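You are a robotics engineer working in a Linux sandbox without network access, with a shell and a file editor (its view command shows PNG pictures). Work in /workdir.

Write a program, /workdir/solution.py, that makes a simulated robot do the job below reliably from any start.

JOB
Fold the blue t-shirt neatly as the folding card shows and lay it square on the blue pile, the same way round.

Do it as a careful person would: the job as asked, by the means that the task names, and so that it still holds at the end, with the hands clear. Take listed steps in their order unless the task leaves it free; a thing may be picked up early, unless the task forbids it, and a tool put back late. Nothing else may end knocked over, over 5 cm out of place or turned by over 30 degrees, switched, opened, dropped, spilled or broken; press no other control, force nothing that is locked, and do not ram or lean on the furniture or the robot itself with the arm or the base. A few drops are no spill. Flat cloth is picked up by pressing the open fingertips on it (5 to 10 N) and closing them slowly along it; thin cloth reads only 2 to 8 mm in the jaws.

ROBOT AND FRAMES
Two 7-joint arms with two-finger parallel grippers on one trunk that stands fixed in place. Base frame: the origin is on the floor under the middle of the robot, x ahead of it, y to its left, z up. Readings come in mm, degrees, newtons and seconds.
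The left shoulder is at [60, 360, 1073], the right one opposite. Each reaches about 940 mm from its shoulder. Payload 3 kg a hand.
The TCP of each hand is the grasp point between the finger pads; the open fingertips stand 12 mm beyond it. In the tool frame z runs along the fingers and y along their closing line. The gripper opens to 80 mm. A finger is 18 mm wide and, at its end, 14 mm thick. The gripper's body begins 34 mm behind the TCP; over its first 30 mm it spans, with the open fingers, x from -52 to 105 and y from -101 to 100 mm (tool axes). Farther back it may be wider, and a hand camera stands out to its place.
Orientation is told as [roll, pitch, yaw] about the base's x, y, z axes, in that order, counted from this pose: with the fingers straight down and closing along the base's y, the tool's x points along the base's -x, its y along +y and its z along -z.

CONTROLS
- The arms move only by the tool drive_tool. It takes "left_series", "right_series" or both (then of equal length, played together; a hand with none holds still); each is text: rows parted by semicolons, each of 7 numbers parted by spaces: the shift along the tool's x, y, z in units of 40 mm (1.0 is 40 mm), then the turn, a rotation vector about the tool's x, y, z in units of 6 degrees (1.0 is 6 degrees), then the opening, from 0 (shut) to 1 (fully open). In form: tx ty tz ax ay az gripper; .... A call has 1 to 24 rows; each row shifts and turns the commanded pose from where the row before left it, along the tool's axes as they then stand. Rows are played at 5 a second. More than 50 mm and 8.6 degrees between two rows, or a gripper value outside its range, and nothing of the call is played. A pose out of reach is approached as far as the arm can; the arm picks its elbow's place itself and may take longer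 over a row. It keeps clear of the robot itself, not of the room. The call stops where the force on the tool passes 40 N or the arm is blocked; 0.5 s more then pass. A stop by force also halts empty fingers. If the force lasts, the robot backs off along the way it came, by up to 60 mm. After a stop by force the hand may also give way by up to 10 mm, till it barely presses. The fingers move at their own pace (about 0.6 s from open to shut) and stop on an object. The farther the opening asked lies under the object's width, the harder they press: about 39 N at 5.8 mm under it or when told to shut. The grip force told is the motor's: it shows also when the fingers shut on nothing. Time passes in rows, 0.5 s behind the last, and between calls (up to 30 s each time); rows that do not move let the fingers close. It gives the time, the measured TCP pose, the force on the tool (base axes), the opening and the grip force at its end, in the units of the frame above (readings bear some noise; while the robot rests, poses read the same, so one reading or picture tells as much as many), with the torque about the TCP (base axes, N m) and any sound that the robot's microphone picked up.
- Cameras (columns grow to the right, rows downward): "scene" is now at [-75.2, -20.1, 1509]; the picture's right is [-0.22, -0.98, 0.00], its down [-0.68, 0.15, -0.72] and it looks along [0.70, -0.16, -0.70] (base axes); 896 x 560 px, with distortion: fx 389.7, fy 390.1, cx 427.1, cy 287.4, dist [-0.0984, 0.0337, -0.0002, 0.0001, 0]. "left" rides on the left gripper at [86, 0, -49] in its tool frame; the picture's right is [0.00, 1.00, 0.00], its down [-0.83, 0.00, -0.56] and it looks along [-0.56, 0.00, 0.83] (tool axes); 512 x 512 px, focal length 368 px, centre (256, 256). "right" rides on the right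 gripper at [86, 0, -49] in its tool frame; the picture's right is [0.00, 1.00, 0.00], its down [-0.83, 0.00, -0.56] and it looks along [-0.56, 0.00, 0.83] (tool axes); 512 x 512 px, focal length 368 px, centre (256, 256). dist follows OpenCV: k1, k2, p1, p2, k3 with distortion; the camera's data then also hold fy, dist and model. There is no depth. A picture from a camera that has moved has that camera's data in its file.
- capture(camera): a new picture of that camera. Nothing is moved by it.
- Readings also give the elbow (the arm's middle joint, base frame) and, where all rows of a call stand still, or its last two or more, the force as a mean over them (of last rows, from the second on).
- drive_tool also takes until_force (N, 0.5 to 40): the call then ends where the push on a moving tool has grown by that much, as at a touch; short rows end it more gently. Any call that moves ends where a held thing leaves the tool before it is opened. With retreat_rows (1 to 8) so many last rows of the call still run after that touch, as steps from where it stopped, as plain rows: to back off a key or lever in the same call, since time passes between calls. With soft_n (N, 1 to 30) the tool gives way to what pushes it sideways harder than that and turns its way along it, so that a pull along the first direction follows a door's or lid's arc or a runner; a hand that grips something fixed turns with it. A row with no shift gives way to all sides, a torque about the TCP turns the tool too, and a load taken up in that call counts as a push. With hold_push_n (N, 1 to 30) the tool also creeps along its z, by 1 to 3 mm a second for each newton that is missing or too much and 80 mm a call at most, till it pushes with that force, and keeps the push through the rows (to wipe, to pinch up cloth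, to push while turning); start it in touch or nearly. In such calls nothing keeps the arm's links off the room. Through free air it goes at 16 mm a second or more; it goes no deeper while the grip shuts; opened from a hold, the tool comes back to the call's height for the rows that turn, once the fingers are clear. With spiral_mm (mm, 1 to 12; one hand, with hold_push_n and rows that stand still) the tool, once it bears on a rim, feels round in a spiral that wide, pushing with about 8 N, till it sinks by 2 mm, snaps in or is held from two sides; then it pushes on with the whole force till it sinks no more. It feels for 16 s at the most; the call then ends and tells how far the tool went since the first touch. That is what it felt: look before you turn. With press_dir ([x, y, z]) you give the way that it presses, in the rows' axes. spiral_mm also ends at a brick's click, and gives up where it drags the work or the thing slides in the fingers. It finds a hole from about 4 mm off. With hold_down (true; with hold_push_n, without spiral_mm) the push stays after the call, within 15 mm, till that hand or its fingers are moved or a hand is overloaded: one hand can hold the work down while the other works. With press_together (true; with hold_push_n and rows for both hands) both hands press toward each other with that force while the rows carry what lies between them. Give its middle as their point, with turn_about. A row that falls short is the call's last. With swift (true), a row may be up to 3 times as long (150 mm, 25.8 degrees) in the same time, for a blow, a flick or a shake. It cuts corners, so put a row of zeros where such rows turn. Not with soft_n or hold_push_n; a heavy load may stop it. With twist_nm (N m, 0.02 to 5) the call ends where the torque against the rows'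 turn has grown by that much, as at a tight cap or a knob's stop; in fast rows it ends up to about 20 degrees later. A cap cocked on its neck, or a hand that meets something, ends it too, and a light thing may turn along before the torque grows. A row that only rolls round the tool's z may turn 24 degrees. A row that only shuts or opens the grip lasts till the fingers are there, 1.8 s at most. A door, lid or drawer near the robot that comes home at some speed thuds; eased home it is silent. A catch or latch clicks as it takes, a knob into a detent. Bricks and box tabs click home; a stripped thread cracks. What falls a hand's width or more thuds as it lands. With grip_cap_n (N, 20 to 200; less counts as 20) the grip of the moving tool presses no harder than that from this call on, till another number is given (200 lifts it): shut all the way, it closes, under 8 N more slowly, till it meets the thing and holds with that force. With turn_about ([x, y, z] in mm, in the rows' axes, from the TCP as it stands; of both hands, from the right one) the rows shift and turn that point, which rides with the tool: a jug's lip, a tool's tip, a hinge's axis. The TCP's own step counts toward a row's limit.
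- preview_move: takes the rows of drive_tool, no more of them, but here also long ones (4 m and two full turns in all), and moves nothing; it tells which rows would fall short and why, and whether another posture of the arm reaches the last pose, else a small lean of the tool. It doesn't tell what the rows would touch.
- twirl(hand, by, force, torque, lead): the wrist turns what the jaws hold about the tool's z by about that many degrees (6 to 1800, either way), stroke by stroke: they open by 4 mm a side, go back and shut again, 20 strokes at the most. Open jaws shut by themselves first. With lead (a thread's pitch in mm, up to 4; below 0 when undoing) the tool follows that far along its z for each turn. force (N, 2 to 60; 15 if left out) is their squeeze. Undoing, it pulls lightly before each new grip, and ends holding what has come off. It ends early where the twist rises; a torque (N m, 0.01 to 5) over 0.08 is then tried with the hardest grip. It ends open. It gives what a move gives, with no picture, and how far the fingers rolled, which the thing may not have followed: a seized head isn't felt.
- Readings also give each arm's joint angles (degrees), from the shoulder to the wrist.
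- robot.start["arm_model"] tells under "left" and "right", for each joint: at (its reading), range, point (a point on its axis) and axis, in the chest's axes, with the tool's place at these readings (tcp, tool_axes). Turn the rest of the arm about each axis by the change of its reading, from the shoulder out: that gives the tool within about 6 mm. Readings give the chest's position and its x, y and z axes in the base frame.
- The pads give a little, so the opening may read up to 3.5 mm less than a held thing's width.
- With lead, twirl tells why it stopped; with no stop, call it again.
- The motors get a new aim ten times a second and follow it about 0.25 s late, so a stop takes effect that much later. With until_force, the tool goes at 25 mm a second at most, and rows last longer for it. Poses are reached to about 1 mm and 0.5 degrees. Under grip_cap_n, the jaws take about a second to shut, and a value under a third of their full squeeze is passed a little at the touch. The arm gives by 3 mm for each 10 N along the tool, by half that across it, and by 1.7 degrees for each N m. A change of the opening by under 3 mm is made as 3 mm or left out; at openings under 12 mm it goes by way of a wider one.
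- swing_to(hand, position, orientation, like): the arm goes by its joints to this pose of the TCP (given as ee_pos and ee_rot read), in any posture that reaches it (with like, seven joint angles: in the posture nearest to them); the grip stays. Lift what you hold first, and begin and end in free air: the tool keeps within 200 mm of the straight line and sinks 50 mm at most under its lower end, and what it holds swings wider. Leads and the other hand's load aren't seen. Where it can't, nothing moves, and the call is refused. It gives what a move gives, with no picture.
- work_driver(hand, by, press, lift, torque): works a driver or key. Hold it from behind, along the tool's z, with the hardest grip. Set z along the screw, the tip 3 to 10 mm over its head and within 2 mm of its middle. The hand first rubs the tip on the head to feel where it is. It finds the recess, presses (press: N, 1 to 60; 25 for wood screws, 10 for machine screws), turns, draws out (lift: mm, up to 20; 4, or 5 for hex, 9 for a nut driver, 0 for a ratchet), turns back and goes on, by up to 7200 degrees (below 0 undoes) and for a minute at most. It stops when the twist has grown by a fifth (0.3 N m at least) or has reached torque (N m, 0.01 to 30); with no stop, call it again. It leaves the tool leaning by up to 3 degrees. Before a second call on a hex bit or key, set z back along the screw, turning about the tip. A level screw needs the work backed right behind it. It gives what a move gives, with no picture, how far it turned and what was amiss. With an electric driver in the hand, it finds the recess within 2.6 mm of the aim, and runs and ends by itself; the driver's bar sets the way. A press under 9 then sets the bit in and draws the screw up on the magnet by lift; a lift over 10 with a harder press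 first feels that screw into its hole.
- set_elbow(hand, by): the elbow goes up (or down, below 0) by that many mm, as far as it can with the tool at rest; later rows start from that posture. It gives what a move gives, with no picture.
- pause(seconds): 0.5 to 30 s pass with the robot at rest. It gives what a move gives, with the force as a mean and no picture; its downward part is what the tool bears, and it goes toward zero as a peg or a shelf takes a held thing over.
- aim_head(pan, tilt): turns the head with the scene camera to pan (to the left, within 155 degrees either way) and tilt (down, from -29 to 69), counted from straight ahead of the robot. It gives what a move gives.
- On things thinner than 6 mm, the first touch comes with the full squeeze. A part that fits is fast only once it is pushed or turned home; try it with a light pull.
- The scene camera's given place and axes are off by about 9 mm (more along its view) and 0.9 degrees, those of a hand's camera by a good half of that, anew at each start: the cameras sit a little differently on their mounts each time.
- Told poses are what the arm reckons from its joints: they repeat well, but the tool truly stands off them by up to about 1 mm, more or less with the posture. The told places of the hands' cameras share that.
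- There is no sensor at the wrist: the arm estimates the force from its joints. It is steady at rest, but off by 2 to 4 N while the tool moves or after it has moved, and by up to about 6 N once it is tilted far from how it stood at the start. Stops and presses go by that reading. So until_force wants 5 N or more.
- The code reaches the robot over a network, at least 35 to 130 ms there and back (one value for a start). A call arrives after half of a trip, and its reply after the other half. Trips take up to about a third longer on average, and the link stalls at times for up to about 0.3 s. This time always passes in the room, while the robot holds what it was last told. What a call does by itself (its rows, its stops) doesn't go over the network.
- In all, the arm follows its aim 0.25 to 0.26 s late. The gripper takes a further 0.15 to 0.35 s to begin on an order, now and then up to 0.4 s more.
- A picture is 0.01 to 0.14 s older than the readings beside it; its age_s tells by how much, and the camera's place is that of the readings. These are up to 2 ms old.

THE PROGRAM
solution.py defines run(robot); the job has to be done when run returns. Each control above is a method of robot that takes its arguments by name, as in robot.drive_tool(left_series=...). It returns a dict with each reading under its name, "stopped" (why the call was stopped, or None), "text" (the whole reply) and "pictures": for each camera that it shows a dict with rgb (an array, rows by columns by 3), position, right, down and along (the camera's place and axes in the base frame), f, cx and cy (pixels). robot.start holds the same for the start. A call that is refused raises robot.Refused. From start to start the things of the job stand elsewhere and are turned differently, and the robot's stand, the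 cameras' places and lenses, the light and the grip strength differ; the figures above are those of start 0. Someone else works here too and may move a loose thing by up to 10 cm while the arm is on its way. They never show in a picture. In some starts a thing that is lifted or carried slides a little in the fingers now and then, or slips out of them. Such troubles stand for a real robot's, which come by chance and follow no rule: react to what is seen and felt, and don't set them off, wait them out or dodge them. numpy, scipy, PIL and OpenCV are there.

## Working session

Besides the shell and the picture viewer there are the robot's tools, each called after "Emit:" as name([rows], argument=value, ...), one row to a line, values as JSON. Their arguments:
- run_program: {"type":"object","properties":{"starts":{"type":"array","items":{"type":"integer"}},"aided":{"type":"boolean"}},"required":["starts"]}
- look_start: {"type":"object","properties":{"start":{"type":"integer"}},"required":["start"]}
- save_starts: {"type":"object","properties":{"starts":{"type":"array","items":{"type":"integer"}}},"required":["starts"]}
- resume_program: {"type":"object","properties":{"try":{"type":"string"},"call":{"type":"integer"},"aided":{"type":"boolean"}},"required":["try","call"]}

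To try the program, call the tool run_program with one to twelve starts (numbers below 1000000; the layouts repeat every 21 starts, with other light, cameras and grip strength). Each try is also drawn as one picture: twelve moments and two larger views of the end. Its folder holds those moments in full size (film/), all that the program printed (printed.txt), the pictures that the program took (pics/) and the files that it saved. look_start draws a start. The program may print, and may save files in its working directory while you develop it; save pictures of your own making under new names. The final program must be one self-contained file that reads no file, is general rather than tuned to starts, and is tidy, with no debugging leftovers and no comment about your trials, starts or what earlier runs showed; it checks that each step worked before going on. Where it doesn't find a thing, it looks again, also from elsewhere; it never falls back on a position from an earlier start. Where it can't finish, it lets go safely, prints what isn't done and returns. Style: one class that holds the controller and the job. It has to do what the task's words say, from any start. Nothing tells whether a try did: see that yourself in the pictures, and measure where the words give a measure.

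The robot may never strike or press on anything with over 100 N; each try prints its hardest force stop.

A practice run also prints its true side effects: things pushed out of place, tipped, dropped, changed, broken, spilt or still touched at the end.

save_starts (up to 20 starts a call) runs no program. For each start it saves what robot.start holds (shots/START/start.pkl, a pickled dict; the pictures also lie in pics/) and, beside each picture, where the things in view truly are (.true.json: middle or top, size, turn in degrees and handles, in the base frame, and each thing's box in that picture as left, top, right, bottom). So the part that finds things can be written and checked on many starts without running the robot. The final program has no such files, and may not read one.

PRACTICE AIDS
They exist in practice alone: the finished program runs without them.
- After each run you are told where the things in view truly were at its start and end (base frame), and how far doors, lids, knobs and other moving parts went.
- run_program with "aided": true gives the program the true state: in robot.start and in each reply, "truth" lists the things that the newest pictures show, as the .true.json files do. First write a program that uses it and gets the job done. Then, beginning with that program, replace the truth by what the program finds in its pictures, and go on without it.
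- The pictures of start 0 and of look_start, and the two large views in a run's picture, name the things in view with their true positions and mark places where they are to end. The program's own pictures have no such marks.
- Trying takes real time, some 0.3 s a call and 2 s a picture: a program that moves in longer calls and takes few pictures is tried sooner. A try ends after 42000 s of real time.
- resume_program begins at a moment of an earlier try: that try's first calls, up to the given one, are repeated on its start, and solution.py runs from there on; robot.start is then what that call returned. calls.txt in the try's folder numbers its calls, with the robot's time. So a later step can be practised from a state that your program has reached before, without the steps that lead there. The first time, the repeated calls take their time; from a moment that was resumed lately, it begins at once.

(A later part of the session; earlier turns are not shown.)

```bash
cd /workdir && sed -n 1,420p dev/final.py
```

```text
"""Fold the blue t-shirt as the card shows and lay it square on the blue pile.

Base frame, millimetres and degrees; azimuths count from straight ahead toward
the left. Only a strip along the table's front edge is within reach of both
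hands, so the shirt is worked on lying along that edge, hem to the left and
collar to the right, and the pile is slid over to receive it and then slid back.

A pose is (position, tool axes), a waypoint is (position, tool axes, opening),
and a box is (middle, azimuth, length, width).
"""
from contextlib import suppress

import cv2
import numpy as np
from scipy.interpolate import CubicHermiteSpline
from scipy.optimize import least_squares
from scipy.spatial.transform import Rotation

HANDS = ("left", "right")
SIDE = {"left": 1, "right": -1}
UP = np.array([0.0, 0.0, 1.0])

# The robot
FINGERS_DOWN = np.diag([-1.0, 1.0, -1.0])
FINGERTIP = 12.0
HALF_FINGER = 9.0
HALF_OPENING = 40.0
CAMERA_IN_TOOL = np.array([86.0, 0.0, -49.0])
CAMERA_AXIS = np.array([-0.5617, 0.0, 0.8274])
SHOULDER = np.array([60.0, 360.0, 1073.0])
WRIST_BACK, WRIST_ASIDE, WRIST_REACH = 207.0, 88.0, 708.0
ELBOW_UP = [0, 20, 0, 90, 0, 80, 0]

# The work
USUAL_TABLE = 740.0     # only where to begin feeling for the top
HEM_TO_CUFF = 545.0     # the side of the shirt, held straight
COLLAR_TO_FOLD = 368.0  # length of the folded shirt
WIDE_PINCH = 0.8        # an opening that gathers all layers
LEAST_SPAN = 152.0      # between two hands in line with the robot
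TWIST = 10.0            # inward turn of each hand, against a hanging shirt's splaying
SLIDE_FORCE = 14.0      # newtons on the pile's top


class ShirtFolder:
    """The controller and the job. A step that does not work out raises RuntimeError."""

    def __init__(self, robot):
        self.robot = robot
        self.state = dict(robot.start)
        self.aim = {h: self.measured(h) for h in HANDS}
        self.opening = {h: 1.0 for h in HANDS}
        self.mount = {h: np.zeros(6) for h in HANDS}
        self.table = USUAL_TABLE
        self.edge = None       # x of the table's front edge
        self.overview = None   # the head's picture
        self.heap = None       # outline of the crumpled shirt
        self.pile = None       # box of the pile as it stands
        self.home = None       # box of the pile before it is slid
        self.pile_face = None  # z of the pile's top as seen
        self.pile_top = None   # z of the bare pile's top as felt
        self.grasp = None      # each hand's place and axes on a fold that both hold

    def work(self):
        steps = (("find the shirt and the pile", self.get_ready),
                 ("spread the shirt face down and fold one side in", self.spread_and_fold),
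                 ("fold the other side in", self.fold_far_side),
                 ("bring the hem to the collar", self.fold_hem),
                 ("bring the pile within reach", self.fetch_pile),
                 ("lay the shirt square on the pile", self.lay_on_pile))
        laid = all(self.attempt(step, ", ".join(name for name, _ in steps[index:]))
                   for index, (_, step) in enumerate(steps))
        if self.home is not None and self.attempt(self.return_pile, "put the pile back in its place") and laid:
            self.attempt(self.finish, "leave the shirt smooth on the pile")

    def attempt(self, step, undone, again=True):
        """Do a step, once more if it broke off with the shirt in hand; else let go and tell what is left undone."""
        try:
            step()
            return True
        except (RuntimeError, ValueError, IndexError, cv2.error, self.robot.Refused) as trouble:
            in_hand = 0 in self.opening.values()
            self.withdraw()
            if in_hand and again:
                return self.attempt(step, undone, again=False)
            print(f"Not done: {undone} ({trouble}).")
            return False

    # ------------------------------------------------------------ geometry

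    @staticmethod
    def heading(azimuth):
        a = np.radians(azimuth)
        return np.array([np.cos(a), np.sin(a), 0.0])

    @staticmethod
    def azimuth(v):
        return float(np.degrees(np.arctan2(v[1], v[0])))

    def frame(self, azimuth):
        """Rows: the level direction of that azimuth, and the one to its left."""
        return np.array([self.heading(azimuth)[:2], self.heading(azimuth + 90)[:2]])

    def attitude(self, yaw, lean=0.0, toward=0.0):
        """Fingers down, turned by yaw, then leant toward an azimuth."""
        tilt = Rotation.from_rotvec(lean * self.heading(toward - 90), degrees=True)
        return (tilt * Rotation.from_euler("z", yaw, degrees=True)).as_matrix() @ FINGERS_DOWN

    def at(self, xy, height):
        return np.array([xy[0], xy[1], self.table + height])

    @staticmethod
    def overreach(hand, position, axes):
        """By how much the wrist would be too far from the shoulder."""
        arm = position - WRIST_BACK * axes[:, 2] - SHOULDER * [1, SIDE[hand], 1]
        along = arm @ axes[:, 2]
        aside = np.sqrt(arm @ arm - along ** 2) - WRIST_ASIDE
        return np.hypot(along, aside) - WRIST_REACH

    def within_reach(self, hand, position, axes, toward=None, most=80, spare=0.0):
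        """The axes, leant no further toward an azimuth (outward if None) than the reach calls for."""
        if toward is None:
            toward = self.azimuth(position - SHOULDER * [1, SIDE[hand], 1])
        degree = Rotation.from_rotvec(self.heading(toward - 90), degrees=True).as_matrix()
        for _ in range(most):
            miss = self.overreach(hand, position, axes)
            if miss <= -spare or self.overreach(hand, position, degree @ axes) > miss:
                break
            axes = degree @ axes
        return axes

    def pose(self, hand, position, yaw, lean, toward=None, spare=5.0):
        """A pose that leans toward an azimuth (outward if None) by that much, or by more if the reach needs it."""
        if toward is None:
            toward = self.azimuth(position - SHOULDER * [1, SIDE[hand], 1])
        axes = self.attitude(yaw, lean, toward)
        return position, self.within_reach(hand, position, axes, toward, int(80 - lean), spare)

    def level_grip(self, hand, xy, height, yaw, toward, lean=0, roll=0):
        """Fingertips at xy and that height over the table, leant toward an azimuth as far as the reach needs."""
        rolled = Rotation.from_rotvec(roll * self.heading(toward), degrees=True).as_matrix()
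        axes = rolled @ self.attitude(yaw, lean, toward)
        axes = self.within_reach(hand, self.at(xy, 20), axes, toward, most=int(21 - lean))
        fingers = axes[:, 2]
        return self.at(xy, height + HALF_FINGER * abs(fingers @ self.heading(toward))) - FINGERTIP * fingers, axes

    # -------------------------------------------------------------- motion

    def measured(self, hand):
        turn = Rotation.from_euler("xyz", self.state[hand + "_ee_rot"], degrees=True)
        return np.array(self.state[hand + "_ee_pos"], float), turn.as_matrix() @ FINGERS_DOWN

    def width(self, hand):
        return self.state[hand + "_grip_width"]

    def caught(self, hand):
        """How thick the cloth in the jaws would be without the squeeze."""
        return self.width(hand) + self.state[hand + "_grip_force"] / 45

    def miss(self, rows, index):
        """How far the hands stand from a row, a degree counting as two millimetres."""
        def off(now, row):
            twist = np.degrees(Rotation.from_matrix(now[1].T @ row[1]).magnitude())
            return max(np.linalg.norm(now[0] - row[0]), 2 * twist)
        return max(off(self.measured(h), rows[h][index]) for h in rows)

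    def send(self, rows, **options):
        """One call through rows of waypoints, counted from where the hands truly are."""
        for hand, waypoints in rows.items():
            position, axes = self.measured(hand)
            text = []
            for to, to_axes, opening in waypoints:
                shift = axes.T @ (to - position)
                turn = Rotation.from_matrix(axes.T @ to_axes).as_rotvec(degrees=True)
                if np.linalg.norm(shift) > 49.5 or np.linalg.norm(turn) > 8.5:
                    options["swift"] = True
                text.append(" ".join(f"{v:.4f}" for v in (*shift / 40, *turn / 6, opening)))
                position, axes = to, to_axes
            options[hand + "_series"] = "; ".join(text)
            self.aim[hand], self.opening[hand] = (position, axes), opening
        self.state.update(self.robot.drive_tool(**options))

    def play(self, rows, **options):
        """Drive through the rows, going on behind one that falls a little short.

        With options the hands may end elsewhere, as at a touch; they then stay there.
        """
        count, first = len(next(iter(rows.values()))), 0
        while first < count:
            last = min(first + 24, count)
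            self.send({h: r[first:last] for h, r in rows.items()}, **options)
            if options and (self.state["stopped"] or last == count):
                self.aim.update({h: self.measured(h) for h in rows})
                return
            if self.miss(rows, last - 1) > 12:
                last = 1 + min(range(first, last), key=lambda i: self.miss(rows, i))
                if self.state["stopped"] or self.miss(rows, last - 1) > 45:
                    self.aim.update({h: self.measured(h) for h in rows})
                    raise RuntimeError(f"a move was cut short: {self.state['stopped'] or 'out of reach'}")
            first = last

    def leg(self, start, goal, step, turn):
        """Rows, none longer than step and turn, that take the hands straight from one waypoint to the next."""
        for count in range(1, 200):
            rows, fine = {}, True
            for h, (position, axes, opening) in goal.items():
                spin = Rotation.from_matrix(start[h][1].T @ axes).as_rotvec()
                rows[h] = []
                last = start[h]
                for t in np.arange(1, count + 1) / count:
                    p = start[h][0] + (position - start[h][0]) * t
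                    a = self.within_reach(h, p, start[h][1] @ Rotation.from_rotvec(spin * t).as_matrix(), spare=-8)
                    fine &= np.linalg.norm(p - last[0]) <= step
                    fine &= np.degrees(Rotation.from_matrix(last[1].T @ a).magnitude()) <= turn
                    last = p, a, opening
                    rows[h].append(last)
            if fine:
                return rows
        raise RuntimeError("a move could not be planned")

    def move(self, step=120.0, turn=22.0, **ways):
        """Take the hands together through their waypoints; what a waypoint leaves out stays as it is."""
        options = {k: ways.pop(k) for k in list(ways) if k not in HANDS}
        ways = {h: w if isinstance(w, list) else [w] for h, w in ways.items()}
        rows = {h: [(*self.aim[h], self.opening[h])] for h in ways}
        for i in range(max(map(len, ways.values()))):
            now = {h: rows[h][-1] for h in ways}
            points = {h: (*way[min(i, len(way) - 1)], None, None, None) for h, way in ways.items()}
            goal = {h: [old if new is None else np.asarray(new, float) for old, new in zip(now[h], points[h])]
                    for h in ways}
            for h, more in self.leg(now, goal, step, turn).items():
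                rows[h] += more
        self.play({h: r[1:] for h, r in rows.items()}, **options)

    def carry(self, poses, **pace):
        """Carry the shirt through poses of both hands, and check that they still hold it."""
        self.move(**{h: [pose[h] for pose in poses] for h in HANDS}, **pace)
        if min(self.width(h) for h in HANDS) <= 1.0:
            raise RuntimeError("the shirt slipped out of the fingers")

    def relax(self, hand):
        """Bring an elbow that has wandered aside back up."""
        if abs(self.state[hand + "_joint angles"][2]) > 24:
            with suppress(self.robot.Refused):
                self.state.update(self.robot.swing_to(hand=hand, position=list(self.state[hand + "_ee_pos"]),
                                                      orientation=list(self.state[hand + "_ee_rot"]), like=ELBOW_UP))
                self.aim[hand] = self.measured(hand)

    def pinch(self, grips, opening, least, force=6, rows=1, step=120):
        """Press the open fingertips on the cloth and close them along it; open again if too little is caught."""
        self.move(step=step, **{h: [(p + 40 * UP, axes, opening), (p + 8 * UP,), (p,)]
                                for h, (p, axes) in grips.items()})
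        self.play({h: [(*self.aim[h], opening)] * 2 for h in grips}, hold_push_n=force)
        closing = np.linspace(opening, 0, rows + 1)[1:]
        self.play({h: [(*self.aim[h], gap) for gap in closing] for h in grips}, hold_push_n=force)
        if self.state["stopped"] or any(self.width(h) > 14 for h in grips):
            self.play({h: [(*self.aim[h], 0)] for h in grips}, hold_push_n=force)
        self.play({h: [(self.aim[h][0] + 5 * UP, self.aim[h][1], 0)] * 2 for h in grips}, grip_cap_n=20)
        if all(least < self.caught(h) < 15 for h in grips):
            return True
        self.play({h: [(*self.aim[h], opening)] for h in grips}, grip_cap_n=200)
        self.move(step=45, **{h: (self.aim[h][0] + 36 * UP,) for h in grips})
        return False

    def let_go(self, opening, outward=0.0, sweep=0.0):
        """Open, stroke the edge that stood in the jaws flat toward an azimuth, and rise."""
        self.play({h: [(*self.aim[h], opening)] for h in HANDS}, grip_cap_n=200)
        way = [share * sweep * self.heading(outward) + rise * UP
               for share, rise in ((0.5, 0), (1, 2), (1.3, 24), (1.3, 70), (1.3, 115))]
        self.move(step=49, **{h: [(self.aim[h][0] + shift,) for shift in way] for h in HANDS})

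    def park(self):
        self.move(**{h: ((400, 620 * SIDE[h], 1100), self.attitude(0), 1.0) for h in HANDS})

    def part_hands(self):
        self.move(step=80, left=(self.aim["left"][0] + (-20, 160, 90),), right=(self.aim["right"][0] + (0, -160, 90),))
        self.move(left=((500, 450, 1100), self.attitude(-80)),
                  right=(self.aim["right"][0] + (60, -120, 60), self.attitude(45)))
        self.relax("right")

    def clear_pile(self):
        self.move(left=((500, 450, 1100), self.attitude(-80)),
                  right=(self.at(self.pile[0] - (30, 100), 300), self.attitude(90)))
        self.relax("right")

    def withdraw(self):
        """Set down what the hands hold, open them and raise them clear."""
        self.aim = {h: self.measured(h) for h in HANDS}
        held = {h: self.aim[h][0] for h in HANDS if self.opening[h] == 0}
        with suppress(RuntimeError, self.robot.Refused):
            if held:
                x, _, z = np.min(list(held.values()), axis=0)
                shift = np.array([np.clip(x, self.edge + 60, self.edge + 200) - x, 0, 0])
                drop = max(z - self.table - 70, 0) * UP
                self.move(step=45, turn=8, until_force=15,
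                          **{h: [(p + shift,), (p + shift - drop,)] for h, p in held.items()})
        with suppress(RuntimeError, self.robot.Refused):
            self.play({h: [(*self.aim[h], max(self.opening[h], 0.65))] for h in HANDS}, grip_cap_n=200)
            self.move(step=45, **{h: (self.at(p, max(p[2] - self.table, 200)),) for h, (p, _) in self.aim.items()})
            if held:
                self.part_hands()

    # -------------------------------------------------------------- vision

    @staticmethod
    def shifted(picture, mount):
        """The picture with its camera moved and turned in its own axes."""
        axes = np.array([picture["right"], picture["down"], picture["along"]], float)
        right, down, along = Rotation.from_rotvec(mount[3:], degrees=True).as_matrix() @ axes
        return {**picture, "position": picture["position"] + mount[:3] @ axes,
                "right": right, "down": down, "along": along}

    @staticmethod
    def project(picture, points):
        d = np.asarray(points, float) - picture["position"]
        depth = np.maximum(d @ picture["along"], 1e-3)
        x = np.clip(d @ picture["right"] / depth, -2, 2)
        y = np.clip(d @ picture["down"] / depth, -2, 2)
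        k1, k2, p1, p2, k3 = picture.get("dist", np.zeros(5))
        r2 = x * x + y * y
        radial = 1 + r2 * (k1 + r2 * (k2 + r2 * k3))
        u = x * radial + 2 * p1 * x * y + p2 * (r2 + 2 * x * x)
        v = y * radial + 2 * p2 * x * y + p1 * (r2 + 2 * y * y)
        return np.stack([picture["cx"] + picture["f"] * u,
                         picture["cy"] + picture.get("fy", picture["f"]) * v], -1).astype(np.float32)

    def look(self, camera):
        """A new picture, with its mount corrected and the part that fingers hide marked."""
        picture = self.robot.capture(camera=camera)["pictures"][camera]
        picture = self.shifted(picture, self.mount.get(camera, np.zeros(6)))
        free = np.ones(picture["rgb"].shape[:2], np.uint8)
        if camera in HANDS:
            position, axes = self.measured(camera)
            gap = self.width(camera) / 2
            for sign in (1, -1):
                finger = [(x, sign * y, z) for x in (-14, 13) for y in (gap - 5, gap + 30) for z in (-30, 14)]
                corners = self.project(picture, position + np.array(finger) @ axes.T)
                cv2.fillConvexPoly(free, cv2.convexHull(corners.astype(np.int32)), 0)
        picture["free"] = free
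        return picture

    def camera_pose(self, hand, target, distance, axes):
        """The tool pose whose camera looks at the target from that distance."""
        for _ in range(30):
            position = target - axes @ (distance * CAMERA_AXIS + CAMERA_IN_TOOL)
            axes = self.within_reach(hand, position, axes, most=2, spare=10)
        return position, axes

    @staticmethod
    def blue(picture):
        """Above 0 where the picture shows blue cloth, whatever the colour cast."""
        colour = cv2.GaussianBlur(picture["rgb"].astype(np.float32), (0, 0), 0.8)
        tone = (colour[..., 2] - colour[..., 0]) / (colour[..., 2] + colour[..., 0] + 25)
        light = picture["rgb"].sum(2, dtype=np.float32)
        ground = np.percentile(tone[light > np.percentile(light, 70)], 15)
        rich = tone[(tone > ground + 0.15) & (light > 100)]
        return tone - ground - (0.45 * (np.median(rich) - ground) if len(rich) > 300 else 0.2)

    @staticmethod
    def brightness(picture):
        return np.log(picture["rgb"].sum(2, dtype=np.float32) + 30)

    @staticmethod
    def grid(centre, half, cell=1.0):
        """Points of a level plane; rows run along x, columns along y."""
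        x = centre[0] + np.arange(-half[0], half[0], cell)
        y = centre[1] + np.arange(-half[1], half[1], cell)
        return np.stack([*np.meshgrid(x, y, indexing="ij"), np.full((len(x), len(y)), centre[2])], -1)

    def outlines(self, pictures, centre, half, cell=1.0, least=15000):
        """Outlines of the blue things in a level plane, largest first, each spot judged from the steepest view."""
        plane = self.grid(centre, half, cell)
        best = np.zeros(plane.shape[:2], np.float32)
        mask = np.zeros(plane.shape[:2], np.uint8)
        for picture in pictures:
            pixels = self.project(picture, plane)
            ray = picture["position"] - plane
            steep = ray[..., 2] / np.linalg.norm(ray, axis=-1)
            steep *= cv2.remap(picture["free"], pixels, None, cv2.INTER_NEAREST)
            shown = cv2.remap(self.blue(picture), pixels, None, cv2.INTER_LINEAR, borderMode=cv2.BORDER_REPLICATE)
            mask = np.where(steep > best, shown > 0, mask).astype(np.uint8)
            best = np.maximum(best, steep)
        mask = cv2.morphologyEx(mask, cv2.MORPH_OPEN, np.ones((3, 3), np.uint8))
        found = cv2.findContours(mask, cv2.RETR_EXTERNAL, cv2.CHAIN_APPROX_NONE)[0]
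        found = sorted(found, key=cv2.contourArea, reverse=True)
        return [plane[c[:, 0, 1], c[:, 0, 0], :2] for c in found if cv2.contourArea(c) * cell ** 2 > least]

    @staticmethod
    def middle(outline):
        m = cv2.moments(outline.astype(np.float32))
        return np.array([m["m10"], m["m01"]]) / m["m00"]

    def farthest(self, outline, azimuth):
        reach = outline @ self.heading(azimuth)[:2]
        return outline[reach > reach.max() - 1.5].mean(0)

    def box(self, outline):
        """The smallest box round an outline, its length running away from the robot."""
        turn = (cv2.minAreaRect(outline.astype(np.float32))[2] + 45) % 90 - 45
        local = outline @ self.frame(turn).T
        return (local.max(0) + local.min(0)) / 2 @ self.frame(turn), turn, *np.ptp(local, axis=0)

    def squareness(self, outline):
        return cv2.contourArea(outline.astype(np.float32)) / np.prod(self.box(outline)[2:])

    @staticmethod
    def profile(outline, sign, step=5.0):
        """Points along the near (-1) or far (1) side of an outline, from right to left."""
        y = np.arange(outline[:, 1].min() + step, outline[:, 1].max() - step, step)
        return np.array([(sign * (sign * outline[abs(outline[:, 1] - v) <= 3, 0]).max(), v) for v in y])

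    @staticmethod
    def line(points):
        """The first coordinate where the second is 0, and the slope, of the line that most points lie on."""
        x, y = np.transpose(points)
        return least_squares(lambda k: k[0] + k[1] * y - x, np.polyfit(y, x, 1)[::-1], loss="cauchy", f_scale=3).x

    def track(self, pictures, centre):
        """Pixels of the same bits of cloth in all pictures, NaN where one is not seen."""
        half, patch, search = 170, 14, 34
        plane = self.grid(centre, (half, half))
```

```bash
cd /workdir && sed -n 420,700p dev/final.py
```

```text
        plane = self.grid(centre, (half, half))
        maps = [self.project(p, plane) for p in pictures]
        views = []
        for picture, pixels in zip(pictures, maps):
            grey = cv2.GaussianBlur(cv2.remap(self.brightness(picture), pixels, None, cv2.INTER_LINEAR), (0, 0), 0.9)
            grey -= cv2.GaussianBlur(grey, (0, 0), 4)
            views.append(grey / np.sqrt(cv2.GaussianBlur(grey * grey, (0, 0), 5) + 1e-5))
        cloth = cv2.remap(self.blue(pictures[0]), maps[0], None, cv2.INTER_LINEAR) > 0
        edge = patch + search
        tracks = []
        for i in range(edge, 2 * half - edge, 8):
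            for j in range(edge, 2 * half - edge, 8):
                if not cloth[i - 8:i + 9, j - 8:j + 9].all():
                    continue
                sample = views[0][i - patch:i + patch + 1, j - patch:j + patch + 1]
                seen = [maps[0][i, j]]
                for view, pixels in zip(views[1:], maps[1:]):
                    spot = self.match(view[i - edge:i + edge + 1, j - edge:j + edge + 1], sample)
                    if spot is None:
                        seen.append((np.nan, np.nan))
                    else:
                        (a, b), (da, db) = np.divmod(spot + (i - search, j - search), 1)
                        cell = pixels[int(a):int(a) + 2, int(b):int(b) + 2]
                        seen.append(np.einsum("a,b,abk->k", (1 - da, da), (1 - db, db), cell))
                tracks.append(seen)
        tracks = np.array(tracks, float).reshape(-1, len(pictures), 2)
        return tracks[np.isfinite(tracks[..., 0]).sum(1) >= min(3, len(pictures))]

    @staticmethod
    def match(area, sample):
        """Where the sample lies in the area, if that is beyond doubt."""
        s = cv2.matchTemplate(area, sample, cv2.TM_CCOEFF_NORMED)
        a, b = np.unravel_index(s.argmax(), s.shape)
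        if not (0 < a < len(s) - 1 and 0 < b < len(s) - 1) or s[a, b] < 0.45:
            return None
        best = s[a, b]
        da = (s[a + 1, b] - s[a - 1, b]) / (2 * (2 * best - s[a + 1, b] - s[a - 1, b]) + 1e-9)
        db = (s[a, b + 1] - s[a, b - 1]) / (2 * (2 * best - s[a, b + 1] - s[a, b - 1]) + 1e-9)
        s[max(a - 3, 0):a + 4, max(b - 3, 0):b + 4] = 0
        return np.array([a + da, b + db]) if s.max() < 0.8 * best else None

    @staticmethod
    def triangulate(pictures, tracks):
        """The points that the tracks show, and by how many pixels each sight misses its point."""
        seen = np.isfinite(tracks[..., 0])
        origins = np.array([p["position"] for p in pictures])
        rays = np.stack([np.c_[(np.nan_to_num(tracks[:, k]) - (p["cx"], p["cy"])) / p["f"], np.ones(len(tracks))]
                         @ np.array([p["right"], p["down"], p["along"]]) for k, p in enumerate(pictures)], 1)
        rays /= np.linalg.norm(rays, axis=2, keepdims=True)
        across = (np.eye(3) - rays[..., :, None] * rays[..., None, :]) * seen[..., None, None]
        points = np.linalg.solve(across.sum(1), np.einsum("nkij,kj->ni", across, origins)[..., None])[..., 0]
        sight = points[:, None] - origins
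        miss = np.einsum("nkij,nkj->nki", across, sight) / np.linalg.norm(sight, axis=2, keepdims=True)
        return points, miss[seen] * pictures[0]["f"]

    def fit_mount(self, pictures, centre):
        """The shift of a hand camera on its mount that makes its pictures agree."""
        tracks = self.track(pictures, centre)
        if len(tracks) < 20:
            return None

        def misses(mount):
            miss = self.triangulate([self.shifted(p, mount) for p in pictures], tracks)[1]
            soft = miss / (1 + (miss ** 2).sum(1, keepdims=True)) ** 0.4
            return np.r_[soft.ravel() / 0.7, mount / (5, 5, 5, 0.5, 0.5, 0.5)]

        return least_squares(misses, np.zeros(6)).x

    # ------------------------------------------------------ finding things

    def get_ready(self):
        for aside in (150, 120, 90):
            self.survey()
            if self.calibrate() and self.find_front_edge() and self.feel_table(aside):
                return
        raise RuntimeError("the shirt and the table could not be made out from near")

    def survey(self):
        """Find the shirt and the pile roughly, from the head, turning it if need be."""
        self.park()
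        for pan in (None, -15, -35, 5):
            if pan is not None:
                self.state.update(self.robot.aim_head(pan=pan, tilt=45))
            self.overview = self.look("scene")
            things = self.outlines([self.overview], self.at((750, -200), 20), (400, 950), 3.0, 25000)
            if len(things) >= 2:
                pile = max(things, key=self.squareness)
                self.pile = self.box(pile)
                self.heap = next(thing for thing in things if thing is not pile)
                return
        raise RuntimeError("the shirt and the pile were not both found")

    def calibrate(self):
        """Look at the shirt from several sides to learn how the hand cameras sit."""
        middle = self.middle(self.heap)
        spots = {h: self.at(middle + (-25, 170 * SIDE[h] + 20), 25) for h in HANDS}
        pictures = {h: [] for h in HANDS}
        for yaw, lean, distance, ahead in ((0, -22, 270, 0), (-60, 0, 250, 0), (0, 10, 330, 0),
                                           (0, -10, 220, -50), (70, 0, 270, -20)):
            axes = self.attitude(yaw, lean)
            self.move(**{h: [self.camera_pose(h, spots[h] + (ahead, 0, 0), distance, axes), ()] for h in HANDS})
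            for h in HANDS:
                pictures[h].append(self.look(h))
        for h in HANDS:
            mount = self.fit_mount(pictures[h], spots[h])
            if mount is None:
                return False
            self.mount[h] += mount
        return True

    def find_front_edge(self):
        """Outline the heap from near, and find the table's edge: the strongest straight step from dark to light."""
        y = self.middle(self.heap)[1]
        near = self.heap[:, 0].min()
        spots = {h: self.at((near, y + 190 * SIDE[h]), 0) for h in HANDS}
        self.move(**{h: [self.camera_pose(h, spots[h], 380, self.attitude(0, -30)), ()] for h in HANDS})
        pictures = [self.look(h) for h in HANDS]
        things = self.outlines([*pictures, self.overview], self.at((near + 130, y), 12), (220, 340))
        if not things:
            return False
        self.heap = things[0]
        edges = []
        for picture, spot in zip(pictures, spots.values()):
            plane = self.grid(spot - (90, 0, 0), (130, 150))
            pixels = self.project(picture, plane)
            light = cv2.GaussianBlur(cv2.remap(self.brightness(picture), pixels, None, cv2.INTER_LINEAR), (9, 3), 0)
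            cloth = cv2.remap(self.blue(picture), pixels, None, cv2.INTER_LINEAR) > 0
            rise = (light[6:] - light[:-6]) * (cv2.dilate(cloth.astype(np.uint8), np.ones((13, 5)))[3:-3] == 0)
            edges.append(plane[3 + np.percentile(rise, 40, axis=1).argmax(), 0, 0])
        if np.ptp(edges) >= 30:
            return False
        self.edge = np.mean(edges)
        return True

    def feel_table(self, aside):
        """Touch the table that far to the left of the heap to learn its height; False if nothing is there."""
        spot = (self.edge + 90, self.heap[:, 1].max() + aside)
        self.move(left=[(self.at(spot, 160), self.attitude(0)), (self.at(spot, 36),)])
        self.move(left=(self.at(spot, -11),), step=1, turn=8, until_force=6)
        felt = bool(self.state["stopped"])
        if felt:
            self.table = self.measured("left")[0][2] - FINGERTIP
        self.move(left=(self.at(spot, 160),))
        return felt

    def find_tip(self, hand, xy, height, azimuth):
        """The tip of cloth that points toward an azimuth near a spot; NaN if there is none."""
        things = self.outlines([self.look(hand)], self.at(xy, height), (45, 45), least=500)
        return self.farthest(things[0], azimuth) if things else np.full(2, np.nan)

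    def find_side(self):
        """The topmost hem corner, the tip of the cuff on the same side, and how the heap is turned; or None."""
        near = self.profile(self.heap, -1)
        near = near[near[:, 1] < near[-1, 1] - 110]
        notch = np.argmax(near[4:, 0] - near[:-4, 0])
        turn = -np.degrees(np.arctan(self.line(near[notch + 6:])[1]))
        rough = self.farthest(self.heap[self.heap[:, 1] > near[-1, 1]], turn + 12), near[notch] + (0, 8)
        poses = (self.camera_pose("left", self.at(rough[0] - (25, 10), 10), 230, self.attitude(-70, 12, 70)),
                 self.camera_pose("right", self.at(rough[1] + (10, -10), 10), 230, self.attitude(0, -25)))
        self.move(**{h: [pose, ()] for h, pose in zip(HANDS, poses)})
        tips = self.find_tip("left", rough[0], 15, turn + 12), self.find_tip("right", rough[1], 10, turn + 135)
        return (*tips, turn) if np.abs(np.subtract(tips, rough)).max() < 40 else None

    def view_shirt(self, height, spots, least, most):
        """The shirt's outline at a height, seen from over two spots in y; its extents must lie within the limits."""
        axes = self.attitude(0, -8)
        right, left = self.pile[0][1] + self.pile[3] / 2 + 25, 480
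        centre = self.at((self.edge + 220, (right + left) / 2), height)
        for ahead, aside in ((30, 0), (80, 40), (0, -40)):
            eyes = [self.at((self.edge + ahead, y + aside), 440) for y in spots]
            self.move(**{h: [(eye - axes @ CAMERA_IN_TOOL, axes, 1.0), ()] for h, eye in zip(HANDS, eyes)})
            for h in HANDS:
                self.relax(h)
            things = self.outlines([self.look(h) for h in HANDS], centre, (320, (left - right) / 2))
            if things and (least < np.ptp(things[0], axis=0)).all() and (np.ptp(things[0], axis=0) < most).all():
                return things[0]
        raise RuntimeError("the shirt does not lie as the last step should have left it")

    def find_pile(self):
        """Look straight down on the pile, anew if it is not where it was expected; give its outline."""
        axes = self.attitude(90, 22, -90)
        for _ in range(4):
            pictures = []
            for back in (85, 15):
                eye = self.at(self.pile[0] - (back, 20), 475)
                self.move(right=[(eye - axes @ CAMERA_IN_TOOL, axes, 1.0), ()])
                pictures.insert(0, self.look("right"))
            centre = self.at(self.pile[0], 40)
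            tracks = self.track(pictures, centre)
            if len(tracks) > 3:
                centre[2] = np.median(self.triangulate(pictures, tracks)[0][:, 2])
            self.pile_face = centre[2]
            things = self.outlines(pictures[:1], centre, (270, 220), least=50000)
            if not things:
                self.survey()
                continue
            self.pile = self.box(things[0])
            if np.linalg.norm(self.pile[0] - centre[:2]) < 35:
                return things[0]
        raise RuntimeError("the pile was not found")

    # --------------------------- spread face down; sides and sleeves in

    def spread_and_fold(self):
        self.take_side()
        self.spread()
        self.fold_near_side()

    def take_side(self):
        """Pinch the hem corner and the cuff that belong to one side of the shirt."""
        opening = 0.38
        for deeper in (0, 0, 2, 4, 4):
            side = self.find_side()
            if side is not None:
                corner, cuff, turn = side
                out, left = self.frame(turn)
                for yaw in turn + np.arange(-105, -50, 5):
                    hem = self.level_grip("left", corner - (8 + deeper) * out - 22 * left, 8, yaw, yaw)
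                    if self.overreach("left", *hem) < 1:
                        break
                sleeve = self.level_grip("right", cuff + (9 + deeper) * out - 24 * left, 3.5, turn - 15, turn - 15)
                grips = {"left": hem, "right": sleeve}
                self.move(**{h: [(p + 40 * UP, axes, opening), ()] for h, (p, axes) in grips.items()})
                moved = np.linalg.norm(self.find_tip("right", cuff, 10, turn + 135) - cuff)
                if moved < 15 and self.pinch(grips, opening, 2.3):
                    return
                self.move(**{h: (self.aim[h][0] + 120 * UP,) for h in HANDS})
            self.survey()
            self.find_front_edge()
        raise RuntimeError("the hem corner and the cuff could not be picked up")

    def side_pose(self, x, height, lean, skew=0.0):
        """The cuff at that x and height, the hem corner farther out by the skew."""
        span = np.sqrt(HEM_TO_CUFF ** 2 - skew ** 2)
        y = 290 - 0.2 * min(height, 540)
        return {"left": self.pose("left", self.at((x + skew, y), height), -90, lean, 0, spare=10),
                "right": self.pose("right", self.at((x, y - span), height), 90, lean, 0, spare=10)}

    def spread(self):
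        """Lift the shirt by its side and lay it face down, from the far side toward the robot."""
        spine = max(self.edge + 165, 725)
        first = {h: (self.aim[h][0] + 90 * UP,) for h in HANDS}
        half = {"left": self.pose("left", self.at((700, 190), 350), -80, 15),
                "right": self.pose("right", self.at((640, -250), 370), 50, 15)}
        self.carry([first, half] + [self.side_pose(640, 750, 45)] * 3, step=80)
        swing_out = [(700, 740, 47), (760, 725, 52), (815, 700, 57), (860, 650, 60), (890, 585, 60), (895, 520, 58)]
        turn_back = [(853, 465, 55, 52), (spine + 71, 405, 50, 106)]
        lay = [(spine - 329 + height, height, height / 8, 106) for height in (330, 255, 180, 110)]
        settle = [(spine - 284, 60, 3, 106), (spine - 332, 36, 0, 106)]
        self.carry([self.side_pose(*point) for point in swing_out + turn_back + lay + settle], step=140)

    def fold_near_side(self):
        """Carry the side that is held over the back, the cuff in a wider arc than the hem corner."""
        def on_arc(hand, angle, radius, height, turn):
            xy = self.aim[hand][0][:2] + (radius * (1 - np.cos(angle)), 0)
            return self.at(xy, 28 + height * np.sin(angle)), self.attitude(turn * angle / np.pi - 90 * SIDE[hand])

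        self.carry([{"left": on_arc("left", angle, 86, 55, 0), "right": on_arc("right", angle, 201, 148, 35)}
                    for angle in np.radians((40, 70, 105, 145, 180))], step=70)
        self.let_go(0.3)

    def take_folded_side(self):
        """Pinch the folded near side at the hem and at the shoulder."""
        opening = 0.45
        for deeper in (0, 3, 6):
            side = self.profile(self.view_shirt(6, (190, -200), (250, 580), (520, 760)), -1, 2)
            x, slope = self.line(side[30:-10])
            along = side[side[:, 0] < x + slope * side[:, 1] + 12]
            ends = {"left": along[-1, 1] - 22 - deeper, "right": along[0, 1] + 22 + deeper}
            if not 520 < ends["left"] - ends["right"] < 680:
                continue
            inward = HALF_OPENING * opening - 4 + deeper
            spots = {h: (side[abs(side[:, 1] - y) < 10, 0].min() + inward, y) for h, y in ends.items()}
            if self.pinch({h: self.level_grip(h, spots[h], 8, -90 * SIDE[h], 0) for h in HANDS}, opening, 3):
                return
        raise RuntimeError("the shirt did not come to lie spread, with one side folded in")

    def fold_far_side(self):
        """Lift the shirt by its folded side, draw the far side flat, and lay the body down over it."""
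        self.take_folded_side()
        left, right = (self.aim[h][0] for h in HANDS)
```

```bash
cd /workdir && sed -n 700,950p dev/final.py
```

```text
        left, right = (self.aim[h][0] for h in HANDS)
        span, middle = np.linalg.norm(left - right), (left[1] + right[1]) / 2
        goal, taut = 312 - span / 2, 38

        def both(x, height, lean, y, stretch, sag=0.0, lag=0.0):
            """The held edge, stretched by that much; its hem end lower by the sag and nearer by the lag."""
            ends = {h: self.at((x, y + SIDE[h] * (span + stretch) / 2), height) for h in HANDS}
            ends["left"] -= (lag, 0, sag)
            return {h: self.pose(h, ends[h], -90 * SIDE[h], lean, 0, spare=10) for h in HANDS}

        peel = [(left[0] + 10, 70, 0, middle, 5), (left[0] + 110, 240, 15, middle, 15),
                (800, 440, 40, (middle + goal) / 2, 25), (870, 530, 55, goal, taut)]
        self.carry([both(*point) for point in peel], step=70)
        draw = [(885, 520, 55, 0), (self.edge + 96, 380, 30, 10)] + [(self.edge - 55, 257, 10, 10)] * 2
        self.carry([both(x, height, lean, goal, taut, sag) for x, height, lean, sag in draw], step=45, turn=12)
        lay = [(0, 249, taut, 10), (0.3, 225, taut, 10), (0.57, 165, taut, 0), (0.81, 92, taut, 0), (0.94, 45, 24, 0)]
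        lay += [(1, 26, 12, 0)] * 2
        self.carry([both(self.edge + 249 * share, height, 0, goal, stretch, sag, 10 * share)
                    for share, height, stretch, sag in lay], step=52, turn=12)
        self.let_go(0.3, 0, 30)

    # ------------------------------------------------ hem up to the collar

    def take_across(self, middle, turn, width, inset, thickness, roll=0.0):
        """Pinch all layers at two spots on a line that runs away from the robot.

        The near hand pinches first and then leans back, to make room for the far arm.
        """
        half = width / 2 - inset
        offsets = {"left": half - np.clip(2 * half - LEAST_SPAN, 0, 14), "right": -half}
        far, near = (middle + offsets[h] * self.heading(turn)[:2] for h in HANDS)
        lean = np.degrees(np.arcsin(np.clip((near[0] - 470) / 287, 0.38, 0.62)))

        def grip(hand, xy, height, lean=0):
            return self.level_grip(hand, xy, height, turn - 180 * (hand == "left"), turn, lean, roll)

        def take(hand, pose):
            if not any(self.pinch({hand: pose}, WIDE_PINCH, least, force=8, rows=4, step=49)
                       for least in (6.6, 5.4, 3.4)):
                raise RuntimeError("the layers of the shirt could not be picked up together")

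        first = grip("right", near, thickness, lean - TWIST)
        self.move(left=(self.at(far + (-70, 260), 260), self.attitude(-110), WIDE_PINCH),
                  right=[(first[0] + (0, -120, 220), None, WIDE_PINCH), (first[0] + 90 * UP, first[1])])
        take("right", first)
        held = {"left": grip("left", far, thickness), "right": grip("right", near, thickness + 6, lean)}
        spot, axes = held["left"]
        self.move(step=80, right=held["right"], left=[(spot + (-15, 130, 150), axes), (spot + 70 * UP,)])
        take("left", held["left"])
        back = Rotation.from_euler("zx", (-turn, -roll), degrees=True).as_matrix()
        self.grasp = {h: (np.array([offsets[h], 0, 0]), back @ held[h][1]) for h in HANDS}

    def fold_pose(self, middle, turn, tilts, aloft):
        """Both hands on a fold whose middle is given, turned about the vertical and each tilted about the fold.

        As the shirt comes aloft (0 to 1), the far hand twists inward.
        """
        spin = Rotation.from_euler("z", turn, degrees=True).as_matrix()
        poses = {}
        for h, tilt in zip(HANDS, tilts):
            offset, axes = self.grasp[h]
            twist = TWIST * aloft * (h == "left")
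            axes = spin @ Rotation.from_euler("yx", (twist, -tilt), degrees=True).as_matrix() @ axes
            tips = middle + spin @ offset
            axes = self.within_reach(h, tips - FINGERTIP * axes[:, 2], axes, spare=8)
            poses[h] = tips - FINGERTIP * axes[:, 2], axes
        return poses

    def fold_hem(self):
        """Lift the shirt across its middle, so that the hem comes to the collar, and lay it face down."""
        outline = self.view_shirt(10, (230, -150), (235, 620), (340, 740))
        near, far = self.profile(outline, -1), self.profile(outline, 1)
        y = outline[:, 1].min() + COLLAR_TO_FOLD
        turn = -np.degrees(np.arctan(self.line((near + far)[16:84] / 2)[1]))
        here = abs(near[:, 1] - y) < 60
        sides = np.median(near[here, 0]), np.median(far[here, 0])
        x = np.mean(sides)
        self.take_across(np.array([x, y]), turn, np.ptp(sides), inset=42, thickness=4)

        def both(x, y, height, turn, aloft):
            tilt = aloft * np.interp(y, (100, 330), (14, 27))
            return self.fold_pose(self.at((x, y), height), turn, (tilt, -tilt), aloft)

        lane, skew, pace, limit = max(self.edge + 124, 660), 14, 72, 380
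        lift = ((x, y, 55, turn, 0.4), (x, y, 190, turn, 1), (x, y + 30, 290, 0, 1),
                (lane, limit - 4 * pace, 395, 0, 1))
        self.carry([both(*point) for point in lift], step=50)
        swing_out = [(limit - k * pace, 398, skew * (1 - k / 4), 1) for k in (3, 2, 1, 0)]
        turn_back = [(limit + 1, 368, skew, 1), (limit - 14, 326, skew, 1)]
        lay = [(332 - 210 * t, 284 - 189 * t, skew * (1 - t), 1 - 0.1 * t) for t in np.linspace(0, 1, 6)]
        settle = [(85, 65, 0, 0.55), (58, 40, 0, 0.25)] + [(40, 25, 0, 0)] * 2
        self.carry([both(lane, *point) for point in swing_out + turn_back + lay + settle], step=140)
        self.let_go(0.65, -90, 43)

    # ---------------------------------------- turn it over, on to the pile

    def fetch_pile(self):
        """Press on the pile's top and slide it to where both hands reach over it.

        Its middle must stay borne by the table, so it is turned toward the left arm instead of drawn closer.
        """
        self.part_hands()
        if self.middle(self.find_pile())[0] > self.pile[0][0]:
            raise RuntimeError("the pile's collar does not point away from the robot")
        self.home = self.pile
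        goal, turn = np.array([self.edge + 110, -245]), 20
        for _ in range(4):
            start, top = self.pile[0], self.pile_face + FINGERTIP - self.table
            self.move(right=[(self.at(start, top + 70), self.attitude(45), 1.0), (self.at(start, top + 20),)])
            self.move(right=(self.at(start, top - 25),), step=3, turn=8, until_force=6)
            self.pile_top = self.measured("right")[0][2] - FINGERTIP
            for share in (0.55, 1):
                self.play({"right": [(*self.aim["right"], 1.0)] * 2}, hold_push_n=share * SLIDE_FORCE)
            shift, swing = np.array([*(1.02 * (goal - start)), 0]), turn - self.pile[1]
            way = [(self.aim["right"][0] + t * shift, self.attitude(45 + t * swing))
                   for t in (0.005, 0.02, 0.045, 0.08, 0.125, 1)]
            self.move(right=way, step=26, turn=8, hold_push_n=SLIDE_FORCE)
            self.pile = self.aim["right"][0][:2], *self.pile[1:]
            self.move(step=45, right=(self.aim["right"][0] + 90 * UP,))
            self.find_pile()
            out, left = self.pile[0] - goal
            if -12 < out < 20 and abs(left) < 22 and abs(self.pile[1] - turn) < 7:
                return
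        raise RuntimeError("the pile could not be brought within reach")

    def take_packet(self):
        """Pinch the folded shirt at the fold that lies opposite its collar; give that fold's middle and turn."""
        outline = self.view_shirt(14, (290, 0), (235, 300), (360, 420))
        end = outline[abs(outline[:, 1] - outline[:, 1].min() - 55) < 25, 0]
        middle = (end.min() + end.max()) / 2
        sides = np.median(end[end < middle]), np.median(end[end > middle])
        x = np.mean(sides)
        fold = outline[(abs(outline[:, 0] - x) < 100) & (outline[:, 1] < outline[:, 1].min() + 80)]
        y, slope = self.line((fold - (x, 0))[:, ::-1])
        turn = np.degrees(np.arctan(slope))
        spot = np.array([x, y + HALF_OPENING * WIDE_PINCH - 18])
        self.take_across(spot, turn, np.ptp(sides), inset=46, thickness=7, roll=6)
        return spot, turn

    def lay_on_pile(self):
        """Lift the folded shirt, swing it round and lay it face up on the pile, collar first."""
        spot, turn = self.take_packet()
        lift = ((0, 60, 0.4), (30, 190, 1), (50, 300, 1), (50, 380, 1))
        self.carry([self.fold_pose(self.at(spot + (0, y), height), turn, (14 * aloft, -14 * aloft), aloft)
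                    for y, height, aloft in lift], step=45)

        aside = 5 + max(self.pile[3] - self.home[3], 0) / 2
        centre = np.array([*self.pile[0], self.pile_top]) + aside * self.heading(self.pile[1] + 90)
        along, across = self.heading(self.pile[1]), self.pile[1] + 87
        start, over = self.at(spot + (0, 50), 380), centre + 90 * along + 390 * UP
        swing_round = ((0, 0.2, 0.25, -10), (0.1, 0.7, 0.5, -5), (0.3, 1, 0.75, 0), (0.6, 1, 1, 5), (1, 1, 1, 10))
        self.carry([self.fold_pose(start + (over - start) * (gone, gone, risen), turn + (across - turn) * swung,
                                   (14 + 18 * gone, tilt), 1)
                    for gone, risen, swung, tilt in swing_round], step=45, turn=12)

        # Each point: the way along the pile from its middle, the height over it, and the tilt of each hand.
        end = -139
        swing_out = [(s, 380 + (212 - s) / 8, 28 + s / 16, 10 + s / 16) for s in (130, 170, 212)] + [(204, 355, 40, 20)]
        lay = [(184 + (end - 134) * t, 320 - 250 * t, 40 - 28 * t, 15 - 3 * t * t) for t in np.linspace(0, 1, 7)]
        settle = [(end + 18, 38, 12, 12)] + [(end, 24, 12, 12)] * 2
        self.carry([self.fold_pose(centre + s * along + height * UP, across, tilts, min(1, height / 200))
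                    for s, height, *tilts in swing_out + lay + settle], step=140)
        self.let_go(0.65, across + 90, 43)
        self.check_stack()
        self.pat((0, 55, 110))

    def check_stack(self):
        """The shirt must lie on the pile and reach no farther beyond it than the card allows."""
        pile, bare = self.pile, self.pile_face
        self.clear_pile()
        beyond = np.abs((self.find_pile() - pile[0]) @ self.frame(pile[1]).T).max(0) - np.array(pile[2:]) / 2
        if self.pile_face < bare + 10 or beyond.max() > 28:
            raise RuntimeError("the shirt does not lie within the pile's edges")
        self.pile = pile

    def pat(self, places):
        """Press the shirt flat with the open fingertips, right across it at these places along the pile."""
        centre, turn = self.pile[:2]
        along, left = self.frame(turn)
        height = self.pile_top - self.table + 9
        self.move(right=(self.at(centre - 60 * along, 250), self.attitude(turn), 1.0))
        self.relax("right")
        for lane, order in ((65, 1), (24, -1), (-24, 1), (-65, -1)):
            way = []
            for place in places[::order]:
                p, axes = self.level_grip("right", centre + place * along + lane * left, height, turn, turn)
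                way += [(p + 50 * UP, axes), (p + 8 * UP,), (p,), (p,), (p + 50 * UP,)]
            with suppress(RuntimeError):  # a thick spot only ends its lane
                self.move(right=way, step=100)
            self.move(right=(self.at(self.aim["right"][0], height + 70),))

    def push_pile(self, face, depth, goal, turn):
        """Push the pile along a curve to a place and turn, the open fingertips bearing low on one of its sides.

        face is the way of the push counted from the pile's azimuth, depth the pile's extent that way.
        """
        lean = 14
        start, distance = self.pile[0], np.linalg.norm(goal - self.pile[0])
        tangents = [distance * self.heading(azimuth + face)[:2] for azimuth in (self.pile[1], turn)]
        curve = CubicHermiteSpline((0, 1), (start, goal), tangents)

        def behind(t, gap=0.0, height=0.0):
            azimuth = self.azimuth(curve(t, 1))
            axes = self.attitude(azimuth - 2 * face, lean, azimuth)
            tips = self.at(curve(t), height + 1.5 + HALF_FINGER * np.sin(np.radians(lean)))
            tips -= (depth / 2 + HALF_FINGER + gap) * self.heading(azimuth)
            return tips - FINGERTIP * axes[:, 2], axes, 1.0

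        self.move(right=[behind(0, 32, height) for height in (150, 40, 12, 12)])
        self.move(right=[behind(0, 26), behind(0, 12)], step=15)
        way = [behind(t) for t in (0, *np.linspace(8 / distance, 1, 2 + int(distance / 28)))]
        with suppress(RuntimeError):  # a push that jams is taken up again from where the pile then stands
            self.move(right=way, step=30)
        gone = np.linalg.norm(self.measured("right")[0] - way[0][0]) / np.linalg.norm(way[-1][0] - way[0][0])
        t = min(gone, 1)
        self.pile = curve(t), *self.pile[1:]
        self.move(right=[behind(t, 30, 4), behind(t, 45, 150)], step=60)

    def return_pile(self):
        """Steer the pile back to where it was found, and make up what is missing by straight pushes."""
        self.clear_pile()
        centre, turn, length, width = self.home
        for _ in range(5):
            along, left = self.frame(self.pile[1])
            out, right = np.array([along, -left]) @ (centre - self.pile[0])
            if right > 250:
                self.push_pile(-90, width, centre, turn)
            elif right > 20:
                self.push_pile(-90, width, self.pile[0] - right * left, self.pile[1])
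            elif out > 20:
                self.push_pile(0, length, self.pile[0] + out * along, self.pile[1])
            else:
                break
            self.find_pile()
        if np.linalg.norm(centre - self.pile[0]) > 40:
            raise RuntimeError("the pile is not back in its place")

    def finish(self):
        """Smooth the half of the shirt that the table did not bear before, look once more and take the hands away."""
        self.pat((-165, -110, -55))
        self.find_pile()
        self.park()
        if max(np.subtract(self.pile[2:], self.home[2:])) > 35:
            raise RuntimeError("the shirt stands out over the pile")


def run(robot):
    ShirtFolder(robot).work()
```

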